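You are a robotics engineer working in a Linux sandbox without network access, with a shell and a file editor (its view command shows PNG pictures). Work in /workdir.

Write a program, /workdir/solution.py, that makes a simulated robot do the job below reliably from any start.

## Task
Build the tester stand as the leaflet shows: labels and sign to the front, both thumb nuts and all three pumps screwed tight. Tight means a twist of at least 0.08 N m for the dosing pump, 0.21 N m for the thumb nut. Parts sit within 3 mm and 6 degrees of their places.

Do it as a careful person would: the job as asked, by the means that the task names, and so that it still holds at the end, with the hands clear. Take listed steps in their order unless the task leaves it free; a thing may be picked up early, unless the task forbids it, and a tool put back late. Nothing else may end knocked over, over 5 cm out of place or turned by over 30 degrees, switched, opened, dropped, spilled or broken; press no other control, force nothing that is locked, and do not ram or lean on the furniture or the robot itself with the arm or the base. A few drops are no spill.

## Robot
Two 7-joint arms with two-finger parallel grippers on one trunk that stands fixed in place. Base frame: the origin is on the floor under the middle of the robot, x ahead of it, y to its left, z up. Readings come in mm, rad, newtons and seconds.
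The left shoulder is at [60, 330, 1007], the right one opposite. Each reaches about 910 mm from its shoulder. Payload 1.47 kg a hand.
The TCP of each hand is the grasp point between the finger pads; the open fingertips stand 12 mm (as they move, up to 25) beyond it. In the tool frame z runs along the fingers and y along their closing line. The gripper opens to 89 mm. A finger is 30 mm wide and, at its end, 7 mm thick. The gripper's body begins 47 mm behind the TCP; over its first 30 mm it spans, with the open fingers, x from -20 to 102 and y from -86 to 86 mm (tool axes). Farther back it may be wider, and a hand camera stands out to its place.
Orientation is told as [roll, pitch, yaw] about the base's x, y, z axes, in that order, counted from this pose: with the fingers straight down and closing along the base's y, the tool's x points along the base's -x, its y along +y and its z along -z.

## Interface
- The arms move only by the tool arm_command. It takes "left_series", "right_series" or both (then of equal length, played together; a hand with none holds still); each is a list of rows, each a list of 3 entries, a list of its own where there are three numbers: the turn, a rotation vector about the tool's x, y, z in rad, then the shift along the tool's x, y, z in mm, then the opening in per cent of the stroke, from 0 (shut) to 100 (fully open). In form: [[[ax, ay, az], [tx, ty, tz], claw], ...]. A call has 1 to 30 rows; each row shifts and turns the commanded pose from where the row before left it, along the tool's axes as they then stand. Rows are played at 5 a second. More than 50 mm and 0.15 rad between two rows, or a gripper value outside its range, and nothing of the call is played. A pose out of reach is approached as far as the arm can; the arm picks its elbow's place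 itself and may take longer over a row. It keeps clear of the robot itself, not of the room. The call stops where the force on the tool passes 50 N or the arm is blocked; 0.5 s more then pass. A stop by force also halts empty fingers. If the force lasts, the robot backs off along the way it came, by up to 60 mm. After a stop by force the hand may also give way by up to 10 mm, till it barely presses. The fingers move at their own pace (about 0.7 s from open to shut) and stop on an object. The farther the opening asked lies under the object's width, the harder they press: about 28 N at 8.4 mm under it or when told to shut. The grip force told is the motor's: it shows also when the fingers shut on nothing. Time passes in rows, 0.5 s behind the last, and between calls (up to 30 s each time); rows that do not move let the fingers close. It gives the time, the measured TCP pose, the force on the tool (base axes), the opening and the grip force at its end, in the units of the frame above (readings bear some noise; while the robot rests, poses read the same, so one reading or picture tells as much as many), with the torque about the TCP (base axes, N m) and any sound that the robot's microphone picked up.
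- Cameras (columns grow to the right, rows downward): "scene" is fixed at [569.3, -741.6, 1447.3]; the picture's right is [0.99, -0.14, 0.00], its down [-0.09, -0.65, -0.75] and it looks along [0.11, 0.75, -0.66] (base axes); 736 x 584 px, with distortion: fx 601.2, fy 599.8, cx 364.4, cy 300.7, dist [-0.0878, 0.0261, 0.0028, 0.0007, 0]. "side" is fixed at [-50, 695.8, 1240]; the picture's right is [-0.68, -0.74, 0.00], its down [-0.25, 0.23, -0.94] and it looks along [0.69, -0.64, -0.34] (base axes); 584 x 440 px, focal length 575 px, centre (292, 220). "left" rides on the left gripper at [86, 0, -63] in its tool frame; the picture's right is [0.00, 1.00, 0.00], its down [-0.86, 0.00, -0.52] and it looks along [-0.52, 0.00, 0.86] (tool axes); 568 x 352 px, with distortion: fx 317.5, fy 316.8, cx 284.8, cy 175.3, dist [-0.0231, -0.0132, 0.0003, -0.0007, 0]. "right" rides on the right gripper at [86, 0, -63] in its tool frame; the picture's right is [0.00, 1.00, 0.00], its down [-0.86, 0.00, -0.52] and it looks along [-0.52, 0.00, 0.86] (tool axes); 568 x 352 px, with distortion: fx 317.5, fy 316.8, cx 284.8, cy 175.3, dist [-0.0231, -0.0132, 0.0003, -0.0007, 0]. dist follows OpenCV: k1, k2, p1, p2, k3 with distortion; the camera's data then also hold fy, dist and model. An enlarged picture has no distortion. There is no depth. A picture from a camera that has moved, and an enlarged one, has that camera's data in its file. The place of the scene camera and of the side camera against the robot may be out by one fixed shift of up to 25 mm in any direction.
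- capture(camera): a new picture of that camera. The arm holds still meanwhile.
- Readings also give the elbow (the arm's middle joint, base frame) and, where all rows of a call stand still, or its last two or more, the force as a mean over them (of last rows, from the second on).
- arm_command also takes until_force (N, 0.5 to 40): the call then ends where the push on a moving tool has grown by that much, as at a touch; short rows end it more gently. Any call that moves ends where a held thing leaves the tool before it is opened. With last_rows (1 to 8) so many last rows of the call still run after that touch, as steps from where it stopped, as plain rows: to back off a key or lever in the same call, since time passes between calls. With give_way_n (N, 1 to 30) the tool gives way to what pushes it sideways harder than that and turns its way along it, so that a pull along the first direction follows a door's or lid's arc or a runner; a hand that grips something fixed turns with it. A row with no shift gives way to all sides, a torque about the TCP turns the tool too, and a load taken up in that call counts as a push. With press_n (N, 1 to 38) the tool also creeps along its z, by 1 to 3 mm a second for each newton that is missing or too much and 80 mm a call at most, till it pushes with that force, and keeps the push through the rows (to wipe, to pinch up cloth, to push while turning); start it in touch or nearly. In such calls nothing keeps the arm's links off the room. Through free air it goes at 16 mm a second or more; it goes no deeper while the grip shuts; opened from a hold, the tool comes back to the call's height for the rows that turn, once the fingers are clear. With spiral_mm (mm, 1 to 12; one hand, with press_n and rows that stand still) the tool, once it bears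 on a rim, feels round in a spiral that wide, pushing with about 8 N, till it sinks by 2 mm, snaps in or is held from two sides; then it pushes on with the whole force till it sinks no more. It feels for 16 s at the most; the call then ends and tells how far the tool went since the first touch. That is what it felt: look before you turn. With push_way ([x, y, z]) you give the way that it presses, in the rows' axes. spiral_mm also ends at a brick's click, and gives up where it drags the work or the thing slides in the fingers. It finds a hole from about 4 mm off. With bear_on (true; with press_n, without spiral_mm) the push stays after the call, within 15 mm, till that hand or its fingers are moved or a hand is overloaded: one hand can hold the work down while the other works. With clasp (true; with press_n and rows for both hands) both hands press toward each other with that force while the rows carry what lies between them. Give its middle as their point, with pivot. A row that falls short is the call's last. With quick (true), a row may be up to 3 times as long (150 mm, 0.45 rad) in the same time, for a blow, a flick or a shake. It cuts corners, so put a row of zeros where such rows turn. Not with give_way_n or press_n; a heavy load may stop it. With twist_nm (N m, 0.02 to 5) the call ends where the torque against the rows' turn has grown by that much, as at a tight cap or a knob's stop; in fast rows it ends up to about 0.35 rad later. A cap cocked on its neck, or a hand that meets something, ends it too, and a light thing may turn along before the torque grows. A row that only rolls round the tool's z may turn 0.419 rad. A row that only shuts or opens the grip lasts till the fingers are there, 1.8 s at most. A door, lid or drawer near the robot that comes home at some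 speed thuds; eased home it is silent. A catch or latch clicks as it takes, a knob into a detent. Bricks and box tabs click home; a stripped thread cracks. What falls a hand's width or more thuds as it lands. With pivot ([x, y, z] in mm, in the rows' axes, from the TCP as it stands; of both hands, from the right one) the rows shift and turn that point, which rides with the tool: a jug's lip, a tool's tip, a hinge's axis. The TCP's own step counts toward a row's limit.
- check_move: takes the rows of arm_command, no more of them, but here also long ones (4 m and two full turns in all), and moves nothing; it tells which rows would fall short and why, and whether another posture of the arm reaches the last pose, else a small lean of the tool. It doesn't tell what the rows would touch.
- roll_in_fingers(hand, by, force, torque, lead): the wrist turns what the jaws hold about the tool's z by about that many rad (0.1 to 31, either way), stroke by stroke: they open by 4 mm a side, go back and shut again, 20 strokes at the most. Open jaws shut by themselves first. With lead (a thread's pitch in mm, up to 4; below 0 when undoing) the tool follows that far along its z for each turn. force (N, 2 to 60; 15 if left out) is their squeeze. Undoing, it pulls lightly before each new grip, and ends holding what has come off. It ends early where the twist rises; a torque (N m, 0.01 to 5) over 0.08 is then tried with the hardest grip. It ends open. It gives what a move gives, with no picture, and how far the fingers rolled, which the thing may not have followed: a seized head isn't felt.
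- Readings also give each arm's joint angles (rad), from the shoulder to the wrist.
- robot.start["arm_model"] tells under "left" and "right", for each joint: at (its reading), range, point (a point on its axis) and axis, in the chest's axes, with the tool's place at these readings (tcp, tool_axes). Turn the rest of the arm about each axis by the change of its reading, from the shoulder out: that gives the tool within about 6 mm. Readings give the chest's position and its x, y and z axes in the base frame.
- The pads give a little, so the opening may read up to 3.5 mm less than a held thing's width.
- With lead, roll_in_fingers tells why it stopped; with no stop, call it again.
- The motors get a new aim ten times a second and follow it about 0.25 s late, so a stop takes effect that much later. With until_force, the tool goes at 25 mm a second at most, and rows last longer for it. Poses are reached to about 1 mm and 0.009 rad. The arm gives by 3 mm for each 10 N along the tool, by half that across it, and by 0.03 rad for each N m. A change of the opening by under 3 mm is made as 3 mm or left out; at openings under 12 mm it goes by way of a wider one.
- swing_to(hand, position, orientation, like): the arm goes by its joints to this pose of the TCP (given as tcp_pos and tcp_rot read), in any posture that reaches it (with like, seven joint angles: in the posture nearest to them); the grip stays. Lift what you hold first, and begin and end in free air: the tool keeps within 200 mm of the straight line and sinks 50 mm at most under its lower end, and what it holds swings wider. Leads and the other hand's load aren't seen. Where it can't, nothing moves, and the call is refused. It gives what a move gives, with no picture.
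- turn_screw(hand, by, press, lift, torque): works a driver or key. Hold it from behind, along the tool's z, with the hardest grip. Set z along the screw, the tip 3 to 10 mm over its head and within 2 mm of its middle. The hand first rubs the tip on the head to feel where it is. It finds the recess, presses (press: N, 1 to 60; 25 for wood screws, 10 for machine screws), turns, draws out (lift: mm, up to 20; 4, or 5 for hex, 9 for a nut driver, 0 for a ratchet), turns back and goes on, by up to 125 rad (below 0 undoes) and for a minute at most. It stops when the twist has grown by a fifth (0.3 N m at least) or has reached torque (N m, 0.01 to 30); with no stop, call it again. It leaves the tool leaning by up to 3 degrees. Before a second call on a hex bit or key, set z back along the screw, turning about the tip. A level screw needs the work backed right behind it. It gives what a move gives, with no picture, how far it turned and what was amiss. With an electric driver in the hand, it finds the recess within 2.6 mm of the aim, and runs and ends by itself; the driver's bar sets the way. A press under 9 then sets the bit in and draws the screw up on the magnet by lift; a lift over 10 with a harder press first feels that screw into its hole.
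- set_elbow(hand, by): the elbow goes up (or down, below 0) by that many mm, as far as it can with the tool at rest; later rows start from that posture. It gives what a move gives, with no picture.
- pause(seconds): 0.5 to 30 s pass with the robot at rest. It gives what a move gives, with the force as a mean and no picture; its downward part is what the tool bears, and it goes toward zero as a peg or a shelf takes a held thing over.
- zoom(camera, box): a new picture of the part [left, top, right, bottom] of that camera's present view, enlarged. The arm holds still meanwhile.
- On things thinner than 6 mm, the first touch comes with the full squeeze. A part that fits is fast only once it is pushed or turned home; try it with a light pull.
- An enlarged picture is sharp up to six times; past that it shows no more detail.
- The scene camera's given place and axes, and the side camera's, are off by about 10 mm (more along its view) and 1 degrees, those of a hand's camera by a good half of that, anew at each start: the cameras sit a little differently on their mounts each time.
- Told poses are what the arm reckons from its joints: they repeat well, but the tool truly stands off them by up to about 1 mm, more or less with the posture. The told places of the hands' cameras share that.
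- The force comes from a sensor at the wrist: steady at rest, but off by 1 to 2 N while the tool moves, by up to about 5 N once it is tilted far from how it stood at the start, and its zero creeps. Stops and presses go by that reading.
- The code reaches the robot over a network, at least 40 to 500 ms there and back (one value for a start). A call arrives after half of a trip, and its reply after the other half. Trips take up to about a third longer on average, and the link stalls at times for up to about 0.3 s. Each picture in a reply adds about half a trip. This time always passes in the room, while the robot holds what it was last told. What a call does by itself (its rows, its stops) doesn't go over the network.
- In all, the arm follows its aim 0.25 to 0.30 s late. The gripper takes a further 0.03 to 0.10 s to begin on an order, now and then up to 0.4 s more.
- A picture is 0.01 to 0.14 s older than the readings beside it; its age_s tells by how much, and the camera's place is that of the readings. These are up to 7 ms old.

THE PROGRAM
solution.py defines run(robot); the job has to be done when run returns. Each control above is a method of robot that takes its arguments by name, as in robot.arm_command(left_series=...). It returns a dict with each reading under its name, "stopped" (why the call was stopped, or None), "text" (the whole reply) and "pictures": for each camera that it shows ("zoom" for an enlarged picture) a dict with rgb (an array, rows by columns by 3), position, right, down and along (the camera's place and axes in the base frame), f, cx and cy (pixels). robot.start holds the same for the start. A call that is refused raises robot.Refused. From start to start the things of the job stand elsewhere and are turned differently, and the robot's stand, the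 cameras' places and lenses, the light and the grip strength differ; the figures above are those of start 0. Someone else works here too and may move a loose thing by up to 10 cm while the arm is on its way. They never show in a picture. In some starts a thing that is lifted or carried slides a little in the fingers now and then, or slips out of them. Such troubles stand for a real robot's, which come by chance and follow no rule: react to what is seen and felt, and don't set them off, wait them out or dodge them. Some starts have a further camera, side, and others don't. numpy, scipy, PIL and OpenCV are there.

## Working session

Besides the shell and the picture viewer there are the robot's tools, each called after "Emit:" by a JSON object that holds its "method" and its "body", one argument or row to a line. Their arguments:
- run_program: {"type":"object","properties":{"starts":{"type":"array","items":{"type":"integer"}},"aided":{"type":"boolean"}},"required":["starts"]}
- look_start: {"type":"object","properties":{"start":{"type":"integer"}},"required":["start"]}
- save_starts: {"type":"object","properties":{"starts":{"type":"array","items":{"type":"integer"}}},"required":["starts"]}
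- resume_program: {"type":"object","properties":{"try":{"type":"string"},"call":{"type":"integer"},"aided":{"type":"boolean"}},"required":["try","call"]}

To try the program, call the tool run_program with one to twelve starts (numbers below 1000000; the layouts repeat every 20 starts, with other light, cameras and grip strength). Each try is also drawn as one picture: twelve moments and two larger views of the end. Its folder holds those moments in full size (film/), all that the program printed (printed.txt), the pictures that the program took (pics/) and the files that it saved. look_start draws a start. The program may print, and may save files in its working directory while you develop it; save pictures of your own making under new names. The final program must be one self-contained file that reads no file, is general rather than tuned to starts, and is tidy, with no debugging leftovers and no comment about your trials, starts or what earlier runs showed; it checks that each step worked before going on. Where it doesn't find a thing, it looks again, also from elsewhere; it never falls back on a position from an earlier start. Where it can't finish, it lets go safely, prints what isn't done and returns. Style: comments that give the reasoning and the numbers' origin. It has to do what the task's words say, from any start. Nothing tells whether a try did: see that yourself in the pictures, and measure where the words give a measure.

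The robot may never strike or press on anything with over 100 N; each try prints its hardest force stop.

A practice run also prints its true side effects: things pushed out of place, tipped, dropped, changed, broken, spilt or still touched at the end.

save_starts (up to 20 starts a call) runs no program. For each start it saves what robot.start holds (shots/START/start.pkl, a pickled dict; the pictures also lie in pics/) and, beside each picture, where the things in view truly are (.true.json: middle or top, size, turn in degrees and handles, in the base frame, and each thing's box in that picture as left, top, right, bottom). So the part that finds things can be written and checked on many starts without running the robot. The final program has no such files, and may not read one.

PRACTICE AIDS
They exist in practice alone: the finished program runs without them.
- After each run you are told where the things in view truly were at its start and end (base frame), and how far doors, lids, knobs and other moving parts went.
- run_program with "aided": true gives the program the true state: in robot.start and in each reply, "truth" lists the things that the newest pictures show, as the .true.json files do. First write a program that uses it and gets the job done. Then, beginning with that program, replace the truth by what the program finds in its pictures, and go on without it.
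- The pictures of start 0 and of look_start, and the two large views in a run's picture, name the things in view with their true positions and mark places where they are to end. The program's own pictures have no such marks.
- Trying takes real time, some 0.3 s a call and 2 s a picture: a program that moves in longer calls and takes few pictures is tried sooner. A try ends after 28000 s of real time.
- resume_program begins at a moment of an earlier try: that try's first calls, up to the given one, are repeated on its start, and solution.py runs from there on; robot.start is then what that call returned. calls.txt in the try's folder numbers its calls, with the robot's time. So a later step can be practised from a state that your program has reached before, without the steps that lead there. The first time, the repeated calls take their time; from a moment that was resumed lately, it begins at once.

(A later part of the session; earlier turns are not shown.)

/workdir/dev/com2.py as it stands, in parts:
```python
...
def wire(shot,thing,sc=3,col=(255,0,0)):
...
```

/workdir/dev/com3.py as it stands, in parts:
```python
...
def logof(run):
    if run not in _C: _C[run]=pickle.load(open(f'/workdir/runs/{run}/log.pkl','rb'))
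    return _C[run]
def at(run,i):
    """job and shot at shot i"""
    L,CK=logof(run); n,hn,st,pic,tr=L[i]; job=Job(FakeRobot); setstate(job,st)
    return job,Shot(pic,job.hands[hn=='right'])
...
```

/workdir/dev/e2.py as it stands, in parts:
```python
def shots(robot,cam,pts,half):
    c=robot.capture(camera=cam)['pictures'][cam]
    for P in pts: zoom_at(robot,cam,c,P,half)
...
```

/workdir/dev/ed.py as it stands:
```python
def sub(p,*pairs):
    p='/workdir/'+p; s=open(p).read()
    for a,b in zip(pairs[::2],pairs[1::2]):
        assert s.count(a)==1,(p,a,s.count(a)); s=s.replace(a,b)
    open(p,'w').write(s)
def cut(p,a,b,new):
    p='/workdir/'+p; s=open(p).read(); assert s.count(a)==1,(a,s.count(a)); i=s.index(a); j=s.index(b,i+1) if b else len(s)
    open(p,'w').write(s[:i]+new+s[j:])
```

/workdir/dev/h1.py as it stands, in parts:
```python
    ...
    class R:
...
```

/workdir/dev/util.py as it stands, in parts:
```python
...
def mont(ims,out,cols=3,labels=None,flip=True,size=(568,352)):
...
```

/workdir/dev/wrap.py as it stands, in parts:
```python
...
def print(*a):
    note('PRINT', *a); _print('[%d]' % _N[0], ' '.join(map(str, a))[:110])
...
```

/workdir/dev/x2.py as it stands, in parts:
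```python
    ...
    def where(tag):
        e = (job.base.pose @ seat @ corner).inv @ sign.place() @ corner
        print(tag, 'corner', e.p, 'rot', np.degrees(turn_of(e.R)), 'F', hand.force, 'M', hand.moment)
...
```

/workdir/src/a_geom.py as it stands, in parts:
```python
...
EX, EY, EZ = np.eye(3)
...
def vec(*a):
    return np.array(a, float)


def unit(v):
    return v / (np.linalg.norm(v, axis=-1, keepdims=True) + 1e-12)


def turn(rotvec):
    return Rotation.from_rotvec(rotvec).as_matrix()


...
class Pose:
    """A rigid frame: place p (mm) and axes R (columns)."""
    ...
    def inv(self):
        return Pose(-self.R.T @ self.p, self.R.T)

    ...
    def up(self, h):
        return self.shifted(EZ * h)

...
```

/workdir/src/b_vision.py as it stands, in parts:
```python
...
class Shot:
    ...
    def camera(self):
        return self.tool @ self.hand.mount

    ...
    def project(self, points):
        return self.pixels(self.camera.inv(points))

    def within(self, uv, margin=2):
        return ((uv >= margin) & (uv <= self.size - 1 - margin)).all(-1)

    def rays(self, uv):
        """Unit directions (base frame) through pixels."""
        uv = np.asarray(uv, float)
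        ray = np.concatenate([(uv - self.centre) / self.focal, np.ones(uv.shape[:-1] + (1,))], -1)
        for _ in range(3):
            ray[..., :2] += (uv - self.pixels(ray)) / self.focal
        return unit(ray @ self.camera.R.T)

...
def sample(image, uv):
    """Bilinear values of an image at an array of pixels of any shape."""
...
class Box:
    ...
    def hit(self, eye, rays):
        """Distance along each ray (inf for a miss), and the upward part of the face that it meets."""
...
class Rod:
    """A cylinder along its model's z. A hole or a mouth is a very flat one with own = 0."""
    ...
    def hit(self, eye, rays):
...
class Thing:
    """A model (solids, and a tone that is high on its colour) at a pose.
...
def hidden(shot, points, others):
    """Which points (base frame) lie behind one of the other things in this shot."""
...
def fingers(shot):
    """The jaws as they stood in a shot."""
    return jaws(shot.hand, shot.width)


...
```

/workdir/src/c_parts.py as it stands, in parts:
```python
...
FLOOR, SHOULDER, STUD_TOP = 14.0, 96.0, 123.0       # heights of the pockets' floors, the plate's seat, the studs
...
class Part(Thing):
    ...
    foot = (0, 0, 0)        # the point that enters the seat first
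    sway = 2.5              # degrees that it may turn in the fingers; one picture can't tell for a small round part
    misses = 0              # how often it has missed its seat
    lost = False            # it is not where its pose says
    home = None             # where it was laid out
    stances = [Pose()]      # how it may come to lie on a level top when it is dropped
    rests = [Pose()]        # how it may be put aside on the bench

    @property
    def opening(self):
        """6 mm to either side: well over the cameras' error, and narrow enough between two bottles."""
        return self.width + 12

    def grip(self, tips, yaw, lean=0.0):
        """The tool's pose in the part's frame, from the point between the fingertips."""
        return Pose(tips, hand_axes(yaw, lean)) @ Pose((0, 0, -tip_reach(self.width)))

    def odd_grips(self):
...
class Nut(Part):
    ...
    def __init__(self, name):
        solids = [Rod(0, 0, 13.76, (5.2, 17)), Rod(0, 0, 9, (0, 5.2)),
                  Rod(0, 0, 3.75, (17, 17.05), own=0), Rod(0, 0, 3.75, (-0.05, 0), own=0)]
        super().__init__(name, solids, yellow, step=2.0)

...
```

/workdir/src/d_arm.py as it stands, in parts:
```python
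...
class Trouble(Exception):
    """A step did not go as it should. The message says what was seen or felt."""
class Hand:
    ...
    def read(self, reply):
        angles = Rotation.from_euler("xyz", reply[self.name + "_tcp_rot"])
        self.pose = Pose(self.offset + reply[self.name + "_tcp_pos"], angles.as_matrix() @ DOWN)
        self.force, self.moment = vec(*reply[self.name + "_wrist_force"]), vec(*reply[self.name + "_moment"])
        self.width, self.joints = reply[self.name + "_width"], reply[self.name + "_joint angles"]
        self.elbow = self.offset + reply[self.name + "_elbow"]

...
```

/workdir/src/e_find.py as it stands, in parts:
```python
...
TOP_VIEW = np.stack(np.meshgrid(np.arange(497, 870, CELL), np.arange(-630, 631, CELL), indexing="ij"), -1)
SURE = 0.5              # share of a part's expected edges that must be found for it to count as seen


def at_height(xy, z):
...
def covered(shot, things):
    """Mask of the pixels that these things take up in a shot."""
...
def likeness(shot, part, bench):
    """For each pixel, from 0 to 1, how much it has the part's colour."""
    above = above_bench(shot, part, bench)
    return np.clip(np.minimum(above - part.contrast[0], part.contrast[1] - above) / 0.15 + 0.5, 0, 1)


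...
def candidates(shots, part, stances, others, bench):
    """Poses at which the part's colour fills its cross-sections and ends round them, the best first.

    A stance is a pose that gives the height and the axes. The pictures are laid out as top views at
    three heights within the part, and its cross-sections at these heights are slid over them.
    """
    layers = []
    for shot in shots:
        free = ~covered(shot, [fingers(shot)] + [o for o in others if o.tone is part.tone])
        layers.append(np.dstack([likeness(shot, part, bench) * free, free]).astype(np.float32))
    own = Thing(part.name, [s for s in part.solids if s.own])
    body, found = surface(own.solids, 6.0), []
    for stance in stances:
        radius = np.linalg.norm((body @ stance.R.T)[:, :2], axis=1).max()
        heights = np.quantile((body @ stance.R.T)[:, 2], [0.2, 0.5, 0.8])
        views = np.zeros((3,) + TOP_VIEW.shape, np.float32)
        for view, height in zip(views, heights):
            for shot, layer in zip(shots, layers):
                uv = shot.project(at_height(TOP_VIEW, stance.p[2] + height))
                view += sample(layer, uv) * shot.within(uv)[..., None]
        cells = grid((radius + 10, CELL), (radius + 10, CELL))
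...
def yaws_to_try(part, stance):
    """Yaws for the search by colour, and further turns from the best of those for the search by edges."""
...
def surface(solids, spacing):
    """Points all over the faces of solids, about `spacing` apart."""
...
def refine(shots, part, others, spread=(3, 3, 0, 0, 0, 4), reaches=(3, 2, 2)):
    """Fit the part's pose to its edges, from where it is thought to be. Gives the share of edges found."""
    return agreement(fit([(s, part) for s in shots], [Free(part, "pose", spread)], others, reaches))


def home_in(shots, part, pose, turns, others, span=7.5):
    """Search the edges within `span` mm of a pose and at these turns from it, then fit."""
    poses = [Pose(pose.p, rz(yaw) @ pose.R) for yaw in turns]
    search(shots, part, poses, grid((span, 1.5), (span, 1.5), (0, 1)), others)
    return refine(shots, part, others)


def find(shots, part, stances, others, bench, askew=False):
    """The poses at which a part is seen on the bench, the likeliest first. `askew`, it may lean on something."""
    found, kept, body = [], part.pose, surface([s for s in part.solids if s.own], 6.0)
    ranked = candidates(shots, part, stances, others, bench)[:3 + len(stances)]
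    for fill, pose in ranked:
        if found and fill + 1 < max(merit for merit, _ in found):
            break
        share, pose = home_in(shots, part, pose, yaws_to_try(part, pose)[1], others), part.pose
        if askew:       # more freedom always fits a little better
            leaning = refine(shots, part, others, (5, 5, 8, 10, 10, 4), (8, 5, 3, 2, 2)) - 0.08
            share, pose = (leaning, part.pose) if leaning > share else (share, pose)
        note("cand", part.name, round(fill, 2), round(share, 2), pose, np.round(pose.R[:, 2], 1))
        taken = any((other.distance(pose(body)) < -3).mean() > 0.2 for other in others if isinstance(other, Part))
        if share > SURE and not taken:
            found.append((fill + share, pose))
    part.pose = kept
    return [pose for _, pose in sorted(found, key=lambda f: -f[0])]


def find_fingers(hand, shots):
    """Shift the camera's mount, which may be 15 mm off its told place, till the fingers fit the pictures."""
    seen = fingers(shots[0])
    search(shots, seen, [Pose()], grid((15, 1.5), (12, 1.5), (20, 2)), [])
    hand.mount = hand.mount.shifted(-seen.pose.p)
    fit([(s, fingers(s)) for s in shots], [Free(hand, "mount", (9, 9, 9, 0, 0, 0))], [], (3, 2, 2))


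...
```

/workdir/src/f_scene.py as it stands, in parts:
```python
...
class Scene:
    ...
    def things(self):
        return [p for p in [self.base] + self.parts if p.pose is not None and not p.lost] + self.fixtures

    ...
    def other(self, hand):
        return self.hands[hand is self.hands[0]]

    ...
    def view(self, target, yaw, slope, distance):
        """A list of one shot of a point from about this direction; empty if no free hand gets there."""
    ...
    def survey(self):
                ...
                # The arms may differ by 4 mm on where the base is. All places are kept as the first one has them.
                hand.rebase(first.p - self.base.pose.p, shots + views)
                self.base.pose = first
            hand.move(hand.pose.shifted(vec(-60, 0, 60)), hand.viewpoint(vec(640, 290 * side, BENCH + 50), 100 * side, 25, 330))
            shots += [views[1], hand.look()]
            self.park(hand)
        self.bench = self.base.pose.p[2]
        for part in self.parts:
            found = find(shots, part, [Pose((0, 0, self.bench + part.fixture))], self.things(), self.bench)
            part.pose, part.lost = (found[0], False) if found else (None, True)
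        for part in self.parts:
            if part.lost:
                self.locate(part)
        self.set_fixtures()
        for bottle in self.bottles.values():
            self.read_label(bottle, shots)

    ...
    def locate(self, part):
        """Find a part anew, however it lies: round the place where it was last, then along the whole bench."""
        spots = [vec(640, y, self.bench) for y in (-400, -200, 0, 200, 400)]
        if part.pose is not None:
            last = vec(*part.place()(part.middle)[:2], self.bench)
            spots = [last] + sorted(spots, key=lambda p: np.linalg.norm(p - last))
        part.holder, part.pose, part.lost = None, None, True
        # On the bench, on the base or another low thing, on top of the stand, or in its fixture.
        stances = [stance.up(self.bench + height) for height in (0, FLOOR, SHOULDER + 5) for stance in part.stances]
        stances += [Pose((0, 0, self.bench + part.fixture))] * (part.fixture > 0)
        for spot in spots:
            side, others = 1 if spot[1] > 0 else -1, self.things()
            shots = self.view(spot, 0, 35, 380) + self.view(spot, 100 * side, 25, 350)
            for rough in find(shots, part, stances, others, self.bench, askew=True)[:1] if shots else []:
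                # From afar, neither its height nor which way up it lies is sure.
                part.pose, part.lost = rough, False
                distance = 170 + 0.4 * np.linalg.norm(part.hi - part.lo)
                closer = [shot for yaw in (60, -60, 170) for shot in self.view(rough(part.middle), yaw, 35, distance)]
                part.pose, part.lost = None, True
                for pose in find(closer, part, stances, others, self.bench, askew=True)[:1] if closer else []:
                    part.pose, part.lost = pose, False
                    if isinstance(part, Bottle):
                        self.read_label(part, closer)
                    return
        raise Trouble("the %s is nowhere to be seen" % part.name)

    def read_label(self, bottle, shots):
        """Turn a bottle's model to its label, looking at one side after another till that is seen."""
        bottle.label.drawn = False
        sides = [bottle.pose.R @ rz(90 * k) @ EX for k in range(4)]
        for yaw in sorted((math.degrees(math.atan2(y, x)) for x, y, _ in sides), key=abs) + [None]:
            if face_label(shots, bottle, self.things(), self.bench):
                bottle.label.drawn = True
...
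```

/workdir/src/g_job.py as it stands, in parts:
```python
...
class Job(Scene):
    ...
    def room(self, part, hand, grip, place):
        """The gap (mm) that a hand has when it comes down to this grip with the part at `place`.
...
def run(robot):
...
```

View /workdir/pics/m.png

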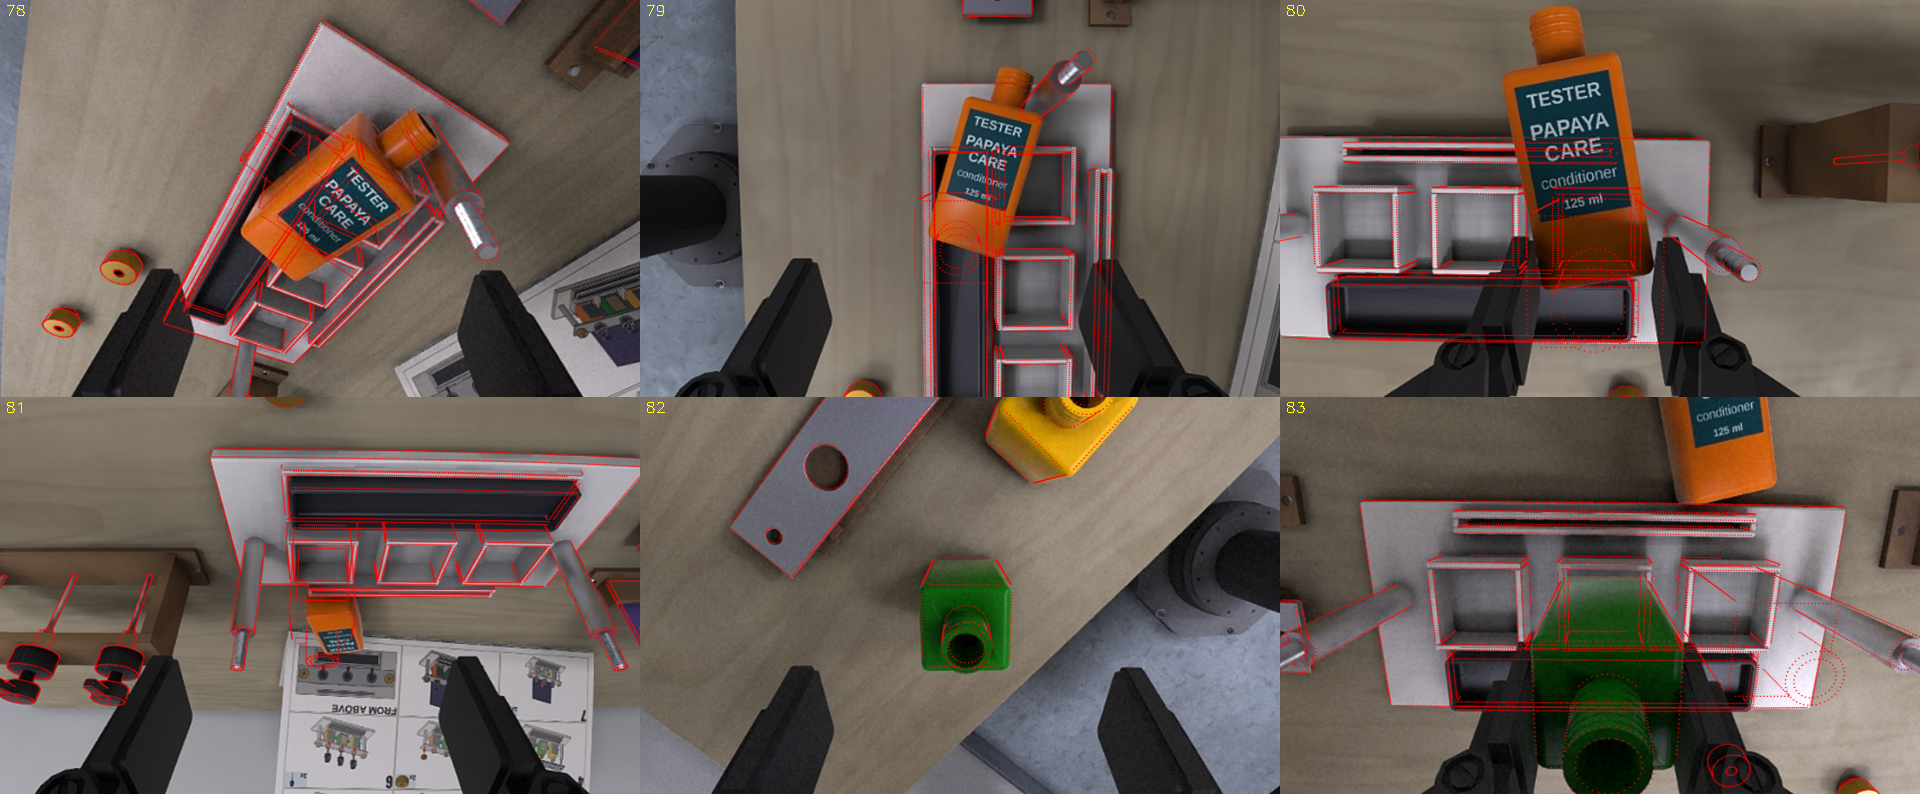

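```bash
cd /workdir && cp -r src dev/old/src_049 && python3 - <<'E'
exec(open('/workdir/dev/ed.py').read())
cut('src/e_find.py','def find(shots, part, stances','def find_fingers','''def filling(shots, part, others, bench):
    """How much of the part's surface in view has its colour, from 0 to 1. Edges alone may fit clutter by chance."""
    values = [np.zeros(5)]
    for shot in shots:
        place = part.place(shot)
        eye, uv = place.inv(shot.camera.p), shot.project(place(part.body))
        seen = (part.hit(eye, unit(part.body - eye))[2] > 0) & shot.within(uv)
        seen &= ~hidden(shot, place(part.body), [o for o in others if o is not part] + [fingers(shot)])
        values.append(sample(likeness(shot, part, bench), uv[seen]))
    return float(np.concatenate(values).mean())


def straying(shot, part, middle, others, bench):
    """For each pixel, how far (mm, 15 at most) it lies outside the part's colour. Where that may be hidden, it counts 2."""
    mask = ((likeness(shot, part, bench) > 0.5) & ~covered(shot, [o for o in others if o.tone is part.tone])).astype(np.uint8)
    blind = covered(shot, [fingers(shot)])
    mask[blind] = 0
    cv2.drawContours(mask, cv2.findContours(mask, cv2.RETR_EXTERNAL, cv2.CHAIN_APPROX_SIMPLE)[0], -1, 1, cv2.FILLED)
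    distance = np.linalg.norm(middle - shot.camera.p)
    outside = np.minimum(cv2.distanceTransform(1 - mask, cv2.DIST_L2, 3) * distance / shot.focal[0], 15)
    uv = np.stack(np.meshgrid(np.arange(2, shot.size[0], 4), np.arange(2, shot.size[1], 4)), -1)
    behind = hidden(shot, shot.camera.p + (distance - 15) * shot.rays(uv).reshape(-1, 3), others).reshape(uv.shape[:2])
    blind |= cv2.resize(behind.astype(np.uint8), mask.shape[::-1]) > 0
    return np.where(blind, np.minimum(outside, 2), outside).astype(np.float32)


def tumble(shots, part, middle, others, bench, count=64, children=12):
    """Poses near a point, at any height and tilt, at which the part keeps within its colour in all pictures.

    Many poses start in random attitudes; each tries ever smaller random steps and keeps those that are better.
    """
    chance, each = np.random.default_rng(1), np.arange(count)
    points = chance.permutation(part.body)[:120] - part.middle
    maps = [straying(shot, part, middle, others, bench) for shot in shots]
    radius = np.linalg.norm(points, axis=1).max()
    places, axes = np.tile(middle, (count, 1)), Rotation.from_quat(chance.normal(size=(count, 4))).as_matrix()
    for step in np.geomspace(0.3 * radius, 0.4, 36):
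        steps = chance.normal(size=(count, children, 6)) * step * (np.arange(children) > 0)[:, None]
        tried_places = places[:, None] + 0.5 * steps[..., :3]
        tried_axes = turn(steps[..., 3:].reshape(-1, 3) / radius).reshape(count, children, 3, 3) @ axes[:, None]
        cloud = tried_places[:, :, None] + points @ tried_axes.swapaxes(-1, -2)
        costs = np.maximum(bench - cloud[..., 2], 0).mean(-1)
        for shot, outside in zip(shots, maps):
            costs += sample(outside, shot.project(cloud)).mean(-1)
        best = costs.argmin(1)
        places, axes, costs = tried_places[each, best], tried_axes[each, best], costs[each, best]
    poses = []
    for k in np.argsort(costs):
        pose = Pose(places[k] - axes[k] @ part.middle, axes[k])
        if len(poses) < 4 and all(pose.R[:, 2] @ other.R[:, 2] < 0.94 for other in poses):
            poses.append(pose)
    return poses


def find(shots, part, stances, others, bench, askew=False):
    """The likeliest pose of a part, or None if it isn't seen. `askew`, it may lie on or lean against other things."""
    found, kept = [(0.0, None)], part.pose

    def weigh(share, handicap=0.0):
        """Note the part's present pose, unless another thing takes up that room."""
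        fill, body = filling(shots, part, others, bench), part.pose(part.body)
        inside = np.mean([other.distance(body) < -3 for other in others], axis=1).sum() if others else 0.0
        note("cand", part.name, "fill %.2f share %.2f inside %.2f" % (fill, share, inside), part.pose, np.round(part.pose.R[:, 2], 1))
        if share > SURE and fill > FILLED and inside < 0.2:
            found.append((share + fill - handicap - inside, part.pose))

    rough = [pose for _, pose in candidates(shots, part, stances, others, bench)[:4]]
    for pose in rough:
        weigh(home_in(shots, part, pose, yaws_to_try(part, pose)[1], others))
        if not askew and len(found) > 1 and found[-1][0] > 1.5:
            break
    if askew and rough:
        for pose in rough + tumble(shots, part, rough[0](part.middle), others, bench):
            part.pose = pose
            weigh(refine(shots, part, others, (5, 5, 8, 10, 10, 10), (8, 5, 3, 2, 2)), 0.08)     # more freedom always fits better
    part.pose = kept
    return max(found, key=lambda f: f[0])[1]


''')
sub('src/e_find.py','''to count as seen
''','''to count as seen
FILLED = 0.4            # and share of its surface that must have its colour: glare and gloss bleach some of it
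''')
sub('src/c_parts.py','''    @property
    def opening(self):''','''    @functools.cached_property
    def body(self):
        """Points all over what has its colour."""
        return surface([s for s in self.solids if s.own], 5.0)

    @property
    def opening(self):''', 'Rod(0, 0, 9, (0, 5.2))','Rod(0, 0, 7.5, (0, 5.2))')
E
cat > /tmp/f.py <<'E'
exec(open('dev/com3.py').read())
import re
VERB='-v' in sys.argv
if not VERB:
    def note(*a): pass
def case(run,ids,name,show=None):
    j,_=at(run,ids[-1]); L,_c=logof(run); shots=[]
    for i in ids:
        jj,s=at(run,i); s.hand=j.hands[s.hand.name=='right']; shots.append(s)
    j0,_=at(run,ids[0]-1)
    k=[k for k,p in enumerate(j0.parts) if name in p.name and p.lost][0]; part=j.parts[k]; part.pose=None; part.lost=True; part.holder=None
    st=[s.up(j.bench+h) for h in (0,FLOOR,SHOULDER+5) for s in part.stances]+[Pose((0,0,j.bench+part.fixture))]*(part.fixture>0)
    t=time.time(); p=find(shots,part,st,j.things(),j.bench,True)
    part.pose=p; part.lost=False
    print(run,ids,name,p,p and np.round(p.R[:,2],2),p and np.round(p(part.middle)),p and 'fill %.2f share %.2f'%(filling(shots,part,j.things(),j.bench),refine(shots,part,j.things(),(.1,.1,.1,0,0,0),(2,))),'%.1fs'%(time.time()-t))
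    if p: IM.append(wire(shots[-1],[part],sc=2))
    return j,part
IM=[]
if __name__=='__main__':
    C=[('049_start61',(21,22),'orange'),('049_start61',(23,24,25),'orange'),('049_start63',(18,19),'tray'),('049_start63',(20,21,22),'tray'),('049_start64',(20,21),'yellow'),('049_start64',(24,25,26),'yellow'),('049_start66',(85,86),'nut'),('049_start66',(87,88,89),'nut')]
    for c in C: case(*c)
    mont(IM,'pics/m.png',cols=3,labels=list(range(len(IM))),flip=False,size=(600,372))
E
python3 /tmp/f.py
```

```text
Traceback (most recent call last):
  File "/tmp/f.py", line 21, in <module>
    for c in C: case(*c)
                ~~~~^^^^
  File "/tmp/f.py", line 11, in case
    k=[k for k,p in enumerate(j0.parts) if name in p.name and p.lost][0]; part=j.parts[k]; part.pose=None; part.lost=True; part.holder=None
      ~~~~~~~~~~~~~~~~~~~~~~~~~~~~~~~~~~~~~~~~~~~~~~~~~~~~~~~~~~~~~~~^^^
IndexError: list index out of range
```

```bash
cd /workdir && sed -i 's/j0,_=at(run,ids\[0\]-1)/j0,_=at(run,ids[0])/; s/k=\[k for k,p in enumerate(j0.parts) if name in p.name and p.lost\]\[0\]/ks=[k for k,p in enumerate(j0.parts) if name in p.name]; k=([k for k in ks if j0.parts[k].lost] or [k for k in ks if any(at(run,i)[0].parts[k].lost for i in range(ids[0]-3,ids[0]))])[0]/' /tmp/f.py && python3 /tmp/f.py
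```

```text
049_start61 (21, 22) orange (679.0, 81.5, 743.6; yaw 173.1, tilt 30.7) [-0.16 -0.48  0.86] [671.  56. 788.] fill 0.56 share 0.56 8.4s
049_start61 (23, 24, 25) orange (667.5, 36.9, 796.3; yaw -88.5, tilt 88.0) [0.21 0.98 0.04] [678.  88. 798.] fill 0.47 share 0.91 9.8s
049_start63 (18, 19) tray (663.5, -64.5, 779.2; yaw 180.0, tilt 47.0) [-0.73  0.   -0.68] [657. -64. 773.] fill 0.93 share 0.91 5.1s
049_start63 (20, 21, 22) tray (665.9, -64.9, 775.1; yaw 179.7, tilt 67.2) [-0.92  0.   -0.39] [658. -65. 772.] fill 0.85 share 0.68 6.0s
049_start64 (20, 21) yellow (726.8, 43.8, 755.7; yaw 176.0, tilt 53.8) [-0.79  0.15  0.59] [686.  52. 786.] fill 0.82 share 0.51 9.2s
049_start64 (24, 25, 26) yellow None None None None 9.9s
049_start66 (85, 86) nut (568.6, -336.5, 757.1; yaw -180.0, tilt 0.0) [ 0. -0. -1.] [ 569. -336.  749.] fill 0.77 share 0.98 1.9s
049_start66 (87, 88, 89) nut (568.9, -337.0, 758.3; yaw -176.6, tilt 1.1) [-0.01  0.01 -1.  ] [ 569. -337.  750.] fill 0.66 share 0.99 2.7s
```

View /workdir/pics/m.png

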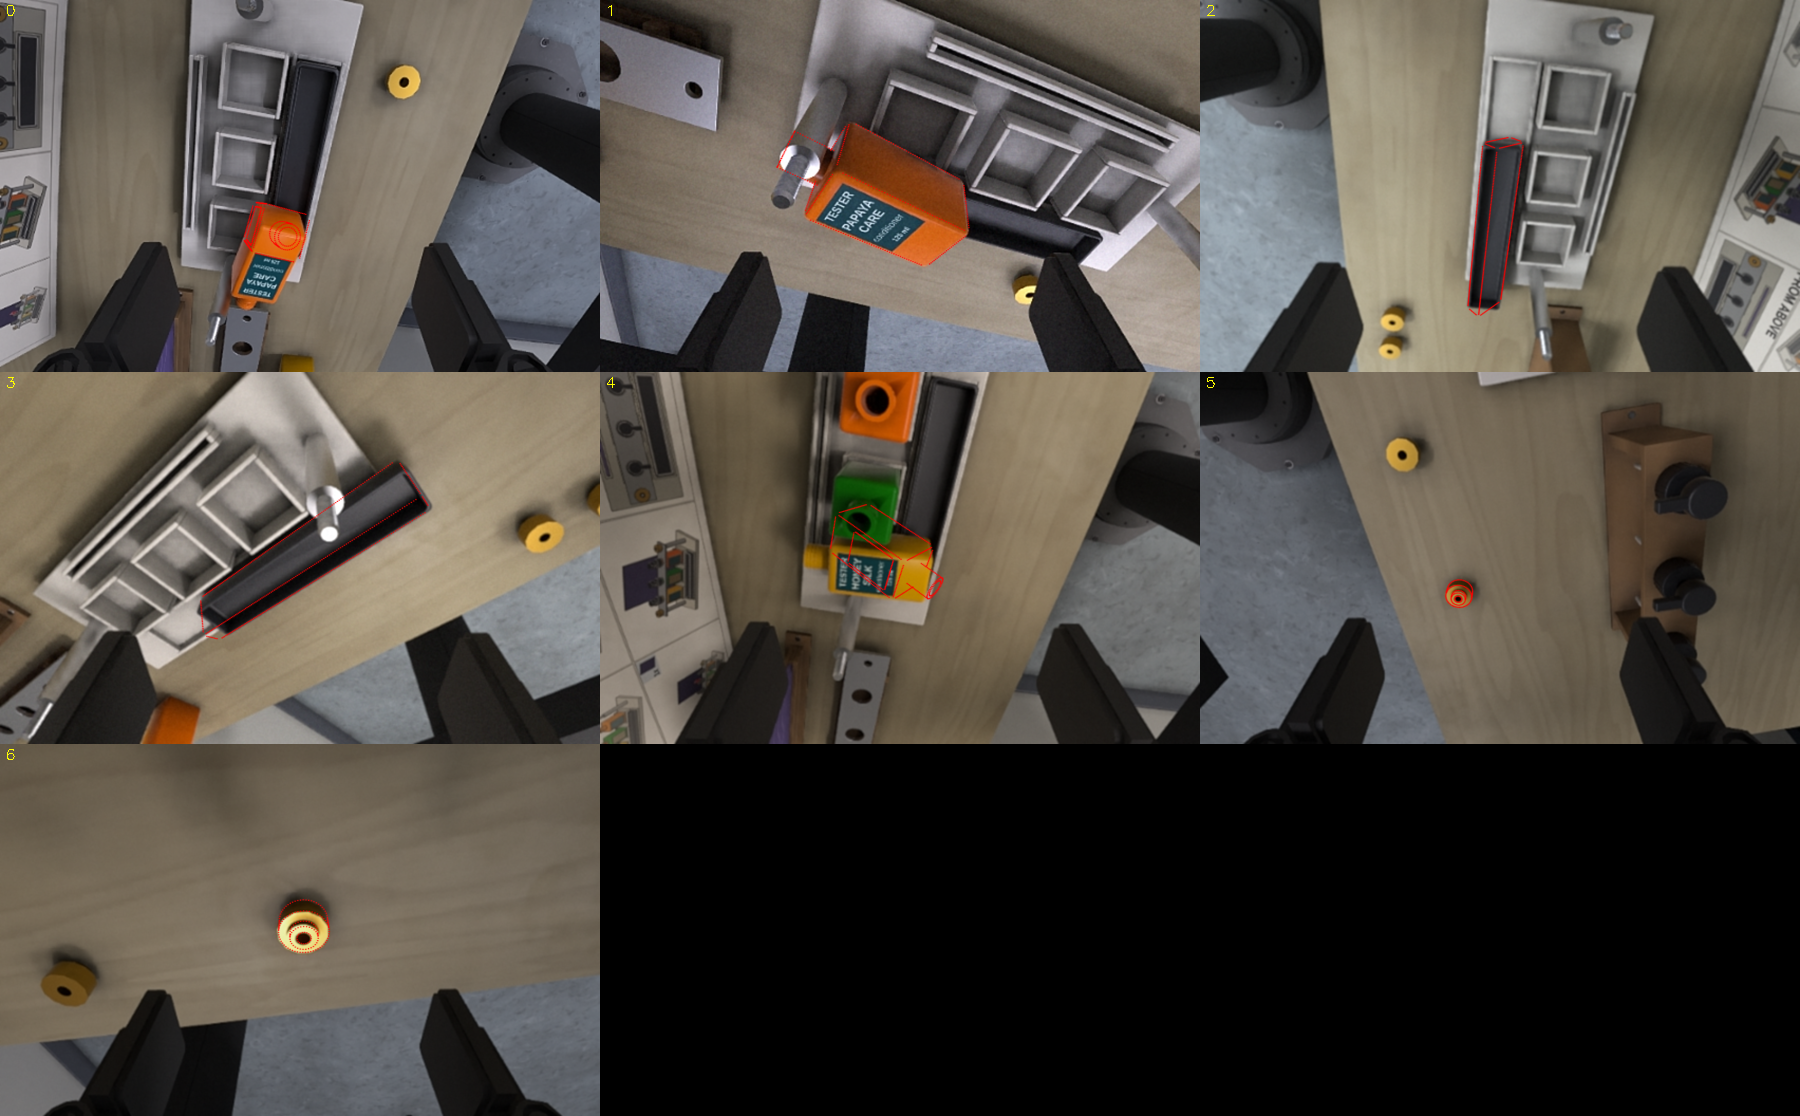

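```bash
cd /workdir && python3 - <<'E'
exec(open('/workdir/dev/ed.py').read())
cut('src/e_find.py','def filling(shots','def find_fingers','''def find(shots, part, others, bench):
    """The pose of a part that stands as it was laid out, or None if it isn't seen."""
    best, best_pose = 0.0, None
    for fill, pose in candidates(shots, part, [Pose((0, 0, bench + part.fixture))], others, bench):
        if fill + 1 < best:
            break
        share = home_in(shots, part, pose, yaws_to_try(part, pose)[1], others)
        if share > SURE and overlap(part, others) < 0.2 and fill + share > best:
            best, best_pose = fill + share, part.pose
    return best_pose


def overlap(part, others):
    """The share of a part's surface that would lie inside other parts."""
    body = part.place()(part.body)
    return sum((other.distance(body) < -3).mean() for other in others if isinstance(other, Part) and other is not part)


def silhouette(shot, part, others, bench):
    """Mask of what has the part's colour, with labels, holes and glare spots filled in."""
    alike = [other for other in others if other.tone is part.tone and other is not part]
    mask = ((likeness(shot, part, bench) > 0.5) & ~covered(shot, alike + [fingers(shot)])).astype(np.uint8)
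    return cv2.drawContours(mask, cv2.findContours(mask, cv2.RETR_EXTERNAL, cv2.CHAIN_APPROX_SIMPLE)[0], -1, 1, cv2.FILLED)


def filling(shots, part, others, bench):
    """The share of the part, as far as it is in view, that has its colour. Edges alone may fit clutter by chance."""
    values = [np.zeros(3)]
    for shot in shots:
        body = part.place(shot)(part.body)
        uv = shot.project(body)
        seen = shot.within(uv) & ~hidden(shot, body, [other for other in others if other is not part] + [fingers(shot)])
        values.append(sample(silhouette(shot, part, others, bench).astype(np.float32), uv[seen]))
    return float(np.concatenate(values).mean())


def straying(shot, part, middle, others, bench):
    """For each pixel, how far (mm, 15 at most) it lies outside the part's colour; 2 at most where that may be hidden."""
    mask, distance = silhouette(shot, part, others, bench), np.linalg.norm(middle - shot.camera.p)
    outside = np.minimum(cv2.distanceTransform(1 - mask, cv2.DIST_L2, 3) * distance / shot.focal[0], 15)
    uv = np.stack(np.meshgrid(np.arange(2, shot.size[0], 4), np.arange(2, shot.size[1], 4)), -1)
    behind = hidden(shot, shot.camera.p + (distance - 25) * shot.rays(uv).reshape(-1, 3), others + [fingers(shot)])
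    behind = cv2.resize(behind.reshape(uv.shape[:2]).astype(np.uint8), mask.shape[::-1])
    return np.where(behind, np.minimum(outside, 2), outside).astype(np.float32)


def tumble(shots, maps, part, middle, stance, bench, count):
    """Poses near a point that keep the part within its colour, the best first: level in a stance, or (None) anyhow.

    Many poses start in random attitudes; each tries ever smaller random steps and keeps those that are better.
    """
    chance, each, tries = np.random.default_rng(1), np.arange(count), 10
    points = chance.permutation(part.body)[:120] - part.middle
    radius, free = np.linalg.norm(points, axis=1).max(), vec(1, 1, 1) if stance is None else EZ
    places = middle + chance.normal(size=(count, 3)) * 0.2 * radius
    axes = turn(chance.normal(size=(count, 3)) * 9 * free) @ (stance or Pose()).R
    for size in np.geomspace(0.3 * radius, 0.4, 36):
        steps = chance.normal(size=(count, tries, 6)) * size * (np.arange(tries) > 0)[:, None]
        places = places[:, None] + 0.5 * steps[..., :3]
        axes = turn(steps[..., 3:].reshape(-1, 3) * free / radius).reshape(count, tries, 3, 3) @ axes[:, None]
        cloud = places[:, :, None] + points @ axes.swapaxes(-1, -2)
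        costs = np.maximum(bench - cloud[..., 2], 0) + sum(sample(m, shot.project(cloud)) for shot, m in zip(shots, maps))
        best = costs.mean(-1).argmin(1)
        places, axes, costs = places[each, best], axes[each, best], costs.mean(-1)[each, best]
    return [Pose(places[k] - axes[k] @ part.middle, axes[k]) for k in np.argsort(costs)]


def find_fallen(shots, part, rough, others, bench):
    """The pose of a part that lies anyhow near a rough one, or None if it isn't seen there."""
    middle, best, best_pose = rough(part.middle), 0.0, None
    maps = [straying(shot, part, middle, others, bench) for shot in shots]
    level = [tumble(shots, maps, part, middle, stance, bench, 16)[0] for stance in part.stances]
    askew = []
    for pose in tumble(shots, maps, part, middle, None, bench, 64):
        if len(askew) < 3 and all(pose.R[:, 2] @ other.R[:, 2] < 0.94 for other in askew):
            askew.append(pose)
    for pose, tilting in [(pose, 0) for pose in level] + [(pose, 10) for pose in level + askew + [rough]]:
        part.pose = pose
        share = refine(shots, part, others, (5, 5, 8, tilting, tilting, 10), (8, 5, 3, 2, 2))
        fill, inside = filling(shots, part, others, bench), overlap(part, others)
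        # More freedom always fits a little better, and things seldom come to rest at a steep slant.
        slant = min(math.degrees(math.acos(np.clip(part.pose.R[2] @ stance.R[2], -1, 1))) for stance in part.settled)
        merit = share + fill - inside - 0.05 * (tilting > 0) - min(slant, 40) / 250
        note("cand", part.name, "fill %.2f share %.2f inside %.2f merit %.2f" % (fill, share, inside, merit), part.pose, np.round(part.pose.R[:, 2], 1))
        if share > SURE and fill > FILLED and inside < 0.2 and merit > best:
            best, best_pose = merit, part.pose
    return best_pose


''')
sub('src/e_find.py','''        slant = min(math.degrees(math.acos(np.clip(part.pose.R[2] @ stance.R[2], -1, 1))) for stance in part.settled)
''','''        slant = min(abs(elevation(part.pose) - elevation(stance)) for stance in part.stances)
''','''def find_fallen(''','''def elevation(pose):
    """Degrees by which a pose's z points above the level."""
    return math.degrees(math.asin(np.clip(pose.R[2, 2], -1, 1)))


def find_fallen(''','''    own = Thing(part.name, [s for s in part.solids if s.own])
    body, found = surface(own.solids, 6.0), []
''','''    own, body, found = Thing(part.name, [s for s in part.solids if s.own]), part.body, []
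''')
sub('src/f_scene.py','''            found = find(shots, part, [Pose((0, 0, self.bench + part.fixture))], self.things(), self.bench)
            part.pose, part.lost = (found[0], False) if found else (None, True)
''','''            part.pose = find(shots, part, self.things(), self.bench)
            part.lost = part.pose is None
''')
cut('src/f_scene.py','''        for spot in spots:
            side, others''','''        raise Trouble("the %s is nowhere''','''        for spot in spots:
            side, others, tried = 1 if spot[1] > 0 else -1, self.things(), []
            shots = self.view(spot, 0, 35, 380) + self.view(spot, 100 * side, 25, 350)
            for _, rough in candidates(shots, part, stances, others, self.bench) if shots else []:
                if len(tried) == 3 or any(np.linalg.norm(rough(part.middle) - middle) < 60 for middle in tried):
                    continue
                tried.append(rough(part.middle))
                rough = find_fallen(shots, part, rough, others, self.bench)
                if rough is None:
                    continue
                # From afar, neither its height nor which way up it lies is sure.
                part.pose, part.lost = rough, False
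                distance = 170 + 0.4 * np.linalg.norm(part.hi - part.lo)
                closer = [shot for yaw in (60, -60, 170) for shot in self.view(rough(part.middle), yaw, 35, distance)]
                part.pose = find_fallen(closer + shots[:3 - len(closer)], part, rough, others, self.bench)
                part.lost = part.pose is None
                if not part.lost:
                    if isinstance(part, Bottle):
                        self.read_label(part, closer)
                    return
        part.pose = None
''')
E
cat > /tmp/f.py <<'E'
exec(open('dev/com3.py').read())
import re
if '-v' not in sys.argv:
    def note(*a): pass
def case(run,far,near,name):
    j,_=at(run,far[0]); S=lambda ids:[(lambda s:(setattr(s,'hand',j.hands[s.hand.name=='right']),s)[1])(at(run,i)[1]) for i in ids]
    part=[p for p in j.parts if name in p.name and p.lost][0]; others=j.things()
    if hasattr(part,'label'): part.label.drawn=False
    st=[s.up(j.bench+h) for h in (0,FLOOR,SHOULDER+5) for s in part.stances]+[Pose((0,0,j.bench+part.fixture))]*(part.fixture>0)
    t=time.time(); shots=S(far); tried=[]; p=None
    for _,rough in candidates(shots,part,st,others,j.bench):
        if len(tried)==3 or any(np.linalg.norm(rough(part.middle)-m)<60 for m in tried): continue
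        tried.append(rough(part.middle)); p=find_fallen(shots,part,rough,others,j.bench)
        if p: break
    f=lambda p:p and '%s z%s mid%s'%(p,np.round(p.R[:,2],1),np.round(p(part.middle)))
    t1=time.time(); near=S(near); q=p and find_fallen(near,part,p,others,j.bench); part.pose=q
    print(run[-7:],name,len(tried),p and np.round(p(part.middle)),'->',f(q),q and 'fill %.2f share %.2f'%(filling(near,part,others,j.bench),refine(near,part,others,(.1,.1,.1,0,0,0),(2,))),'%.0f+%.0fs'%(t1-t,time.time()-t1))
    IM.append(wire(near[0],[part] if q else [],sc=2))
    return j,part
def cases(run):
    """first locate after each harness/natural drop"""
    L,_=logof(run); out=[]; T=open(f'runs/{run}/trace.txt').read()
    for m in re.finditer(r'PRINT trouble: .*(HARNESS|held thing left)',T):
        name=re.findall(r'==== STEP (\S+ \S+)',T[:m.start()])[-1]; ids=[int(x) for x in re.findall(r'shot (\d+)',T[m.end():])[:5]]
        if len(ids)==5 and not any(p.lost for p in at(run,ids[2])[0].parts): out.append((run,ids[:2],ids[2:],name))
    return out
IM=[]
if __name__=='__main__':
    C=[c for k in (60,61,62,63,64,66,69) for c in cases('049_start%d'%k)]+[('049_start64',(22,23),(24,25,26),'yellow')]
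    for c in C: case(*c)
    mont(IM,'pics/m.png',cols=4,labels=list(range(len(IM))),flip=False,size=(480,298))
E
python3 /tmp/f.py
```

```text
start60 locking plate 1 [643. 215. 762.] -> (643.2, 214.3, 759.4; yaw -1.9, tilt 12.0) z[-0.2  0.1  1. ] mid[643. 215. 762.] fill 0.93 share 0.95 4+2s
start61 orange bottle 1 [672.  58. 790.] -> (667.5, 36.9, 796.3; yaw 91.7, tilt 87.9) z[0.2 1.  0. ] mid[678.  88. 798.] fill 0.47 share 0.97 8+2s
start61 locking plate 1 [639. 267. 752.] -> (639.7, 266.9, 749.4; yaw 171.7, tilt 16.9) z[-0.3  0.1  1. ] mid[639. 267. 752.] fill 0.88 share 0.99 4+2s
start61 thumb nut 1 [ 551. -199.  749.] -> (550.6, -199.4, 741.7; yaw -144.1, tilt 0.0) z[0. 0. 1.] mid[ 551. -199.  750.] fill 0.58 share 0.99 2+2s
start62 orange bottle 1 [569. 123. 762.] -> (551.1, 74.2, 763.3; yaw 70.2, tilt 89.3) z[ 0.3  0.9 -0. ] mid[569. 123. 763.] fill 0.72 share 0.84 8+2s
start62 yellow bottle 1 [577. 294. 794.] -> (577.2, 294.3, 741.1; yaw -164.1, tilt 0.0) z[0. 0. 1.] mid[577. 294. 793.] fill 0.76 share 0.98 8+2s
start62 locking plate 1 [646. 158. 765.] -> (646.3, 157.9, 761.8; yaw -4.4, tilt 15.9) z[-0.2  0.1  1. ] mid[646. 158. 764.] fill 0.95 share 0.95 5+2s
start62 thumb nut 1 [ 589. -242.  754.] -> (588.8, -241.4, 741.2; yaw -134.8, tilt 0.0) z[0. 0. 1.] mid[ 589. -241.  750.] fill 0.57 share 0.89 2+2s
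start62 thumb nut 1 [605. -31. 753.] -> (605.3, -30.8, 741.1; yaw -128.8, tilt 0.0) z[0. 0. 1.] mid[605. -31. 750.] fill 0.59 share 0.96 2+2s
start63 drip tray 1 [656. -68. 768.] -> (656.1, -67.0, 760.6; yaw -0.2, tilt 0.0) z[0. 0. 1.] mid[656. -67. 770.] fill 0.75 share 0.91 4+2s
start66 green bottle 1 [530. 175. 762.] -> (580.1, 183.7, 762.8; yaw -170.1, tilt 90.0) z[-1.  -0.2  0. ] mid[529. 175. 763.] fill 0.78 share 0.93 8+2s
start66 thumb nut 1 [ 569. -337.  748.] -> (568.8, -336.9, 758.3; yaw -149.3, tilt 0.0) z[ 0. -0. -1.] mid[ 569. -337.  750.] fill 0.61 share 0.98 2+2s
start69 green bottle 1 [581. 520. 761.] -> (560.0, 472.0, 762.2; yaw 65.8, tilt 90.0) z[0.4 0.9 0. ] mid[581. 519. 762.] fill 0.76 share 0.88 8+1s
start69 thumb nut 1 [ 573. -284.  749.] -> (572.5, -283.0, 740.7; yaw -171.6, tilt 0.0) z[0. 0. 1.] mid[ 573. -283.  749.] fill 0.73 share 0.99 2+2s
start69 thumb nut 1 [ 564. -177.  748.] -> (563.4, -176.2, 741.0; yaw -137.4, tilt 0.0) z[0. 0. 1.] mid[ 563. -176.  750.] fill 0.57 share 0.89 2+2s
start64 yellow 1 [672.  55. 792.] -> (651.3, 53.4, 799.6; yaw -150.9, tilt 89.6) z[ 1.   0.1 -0. ] mid[703.  56. 799.] fill 0.60 share 0.88 8+2s
```

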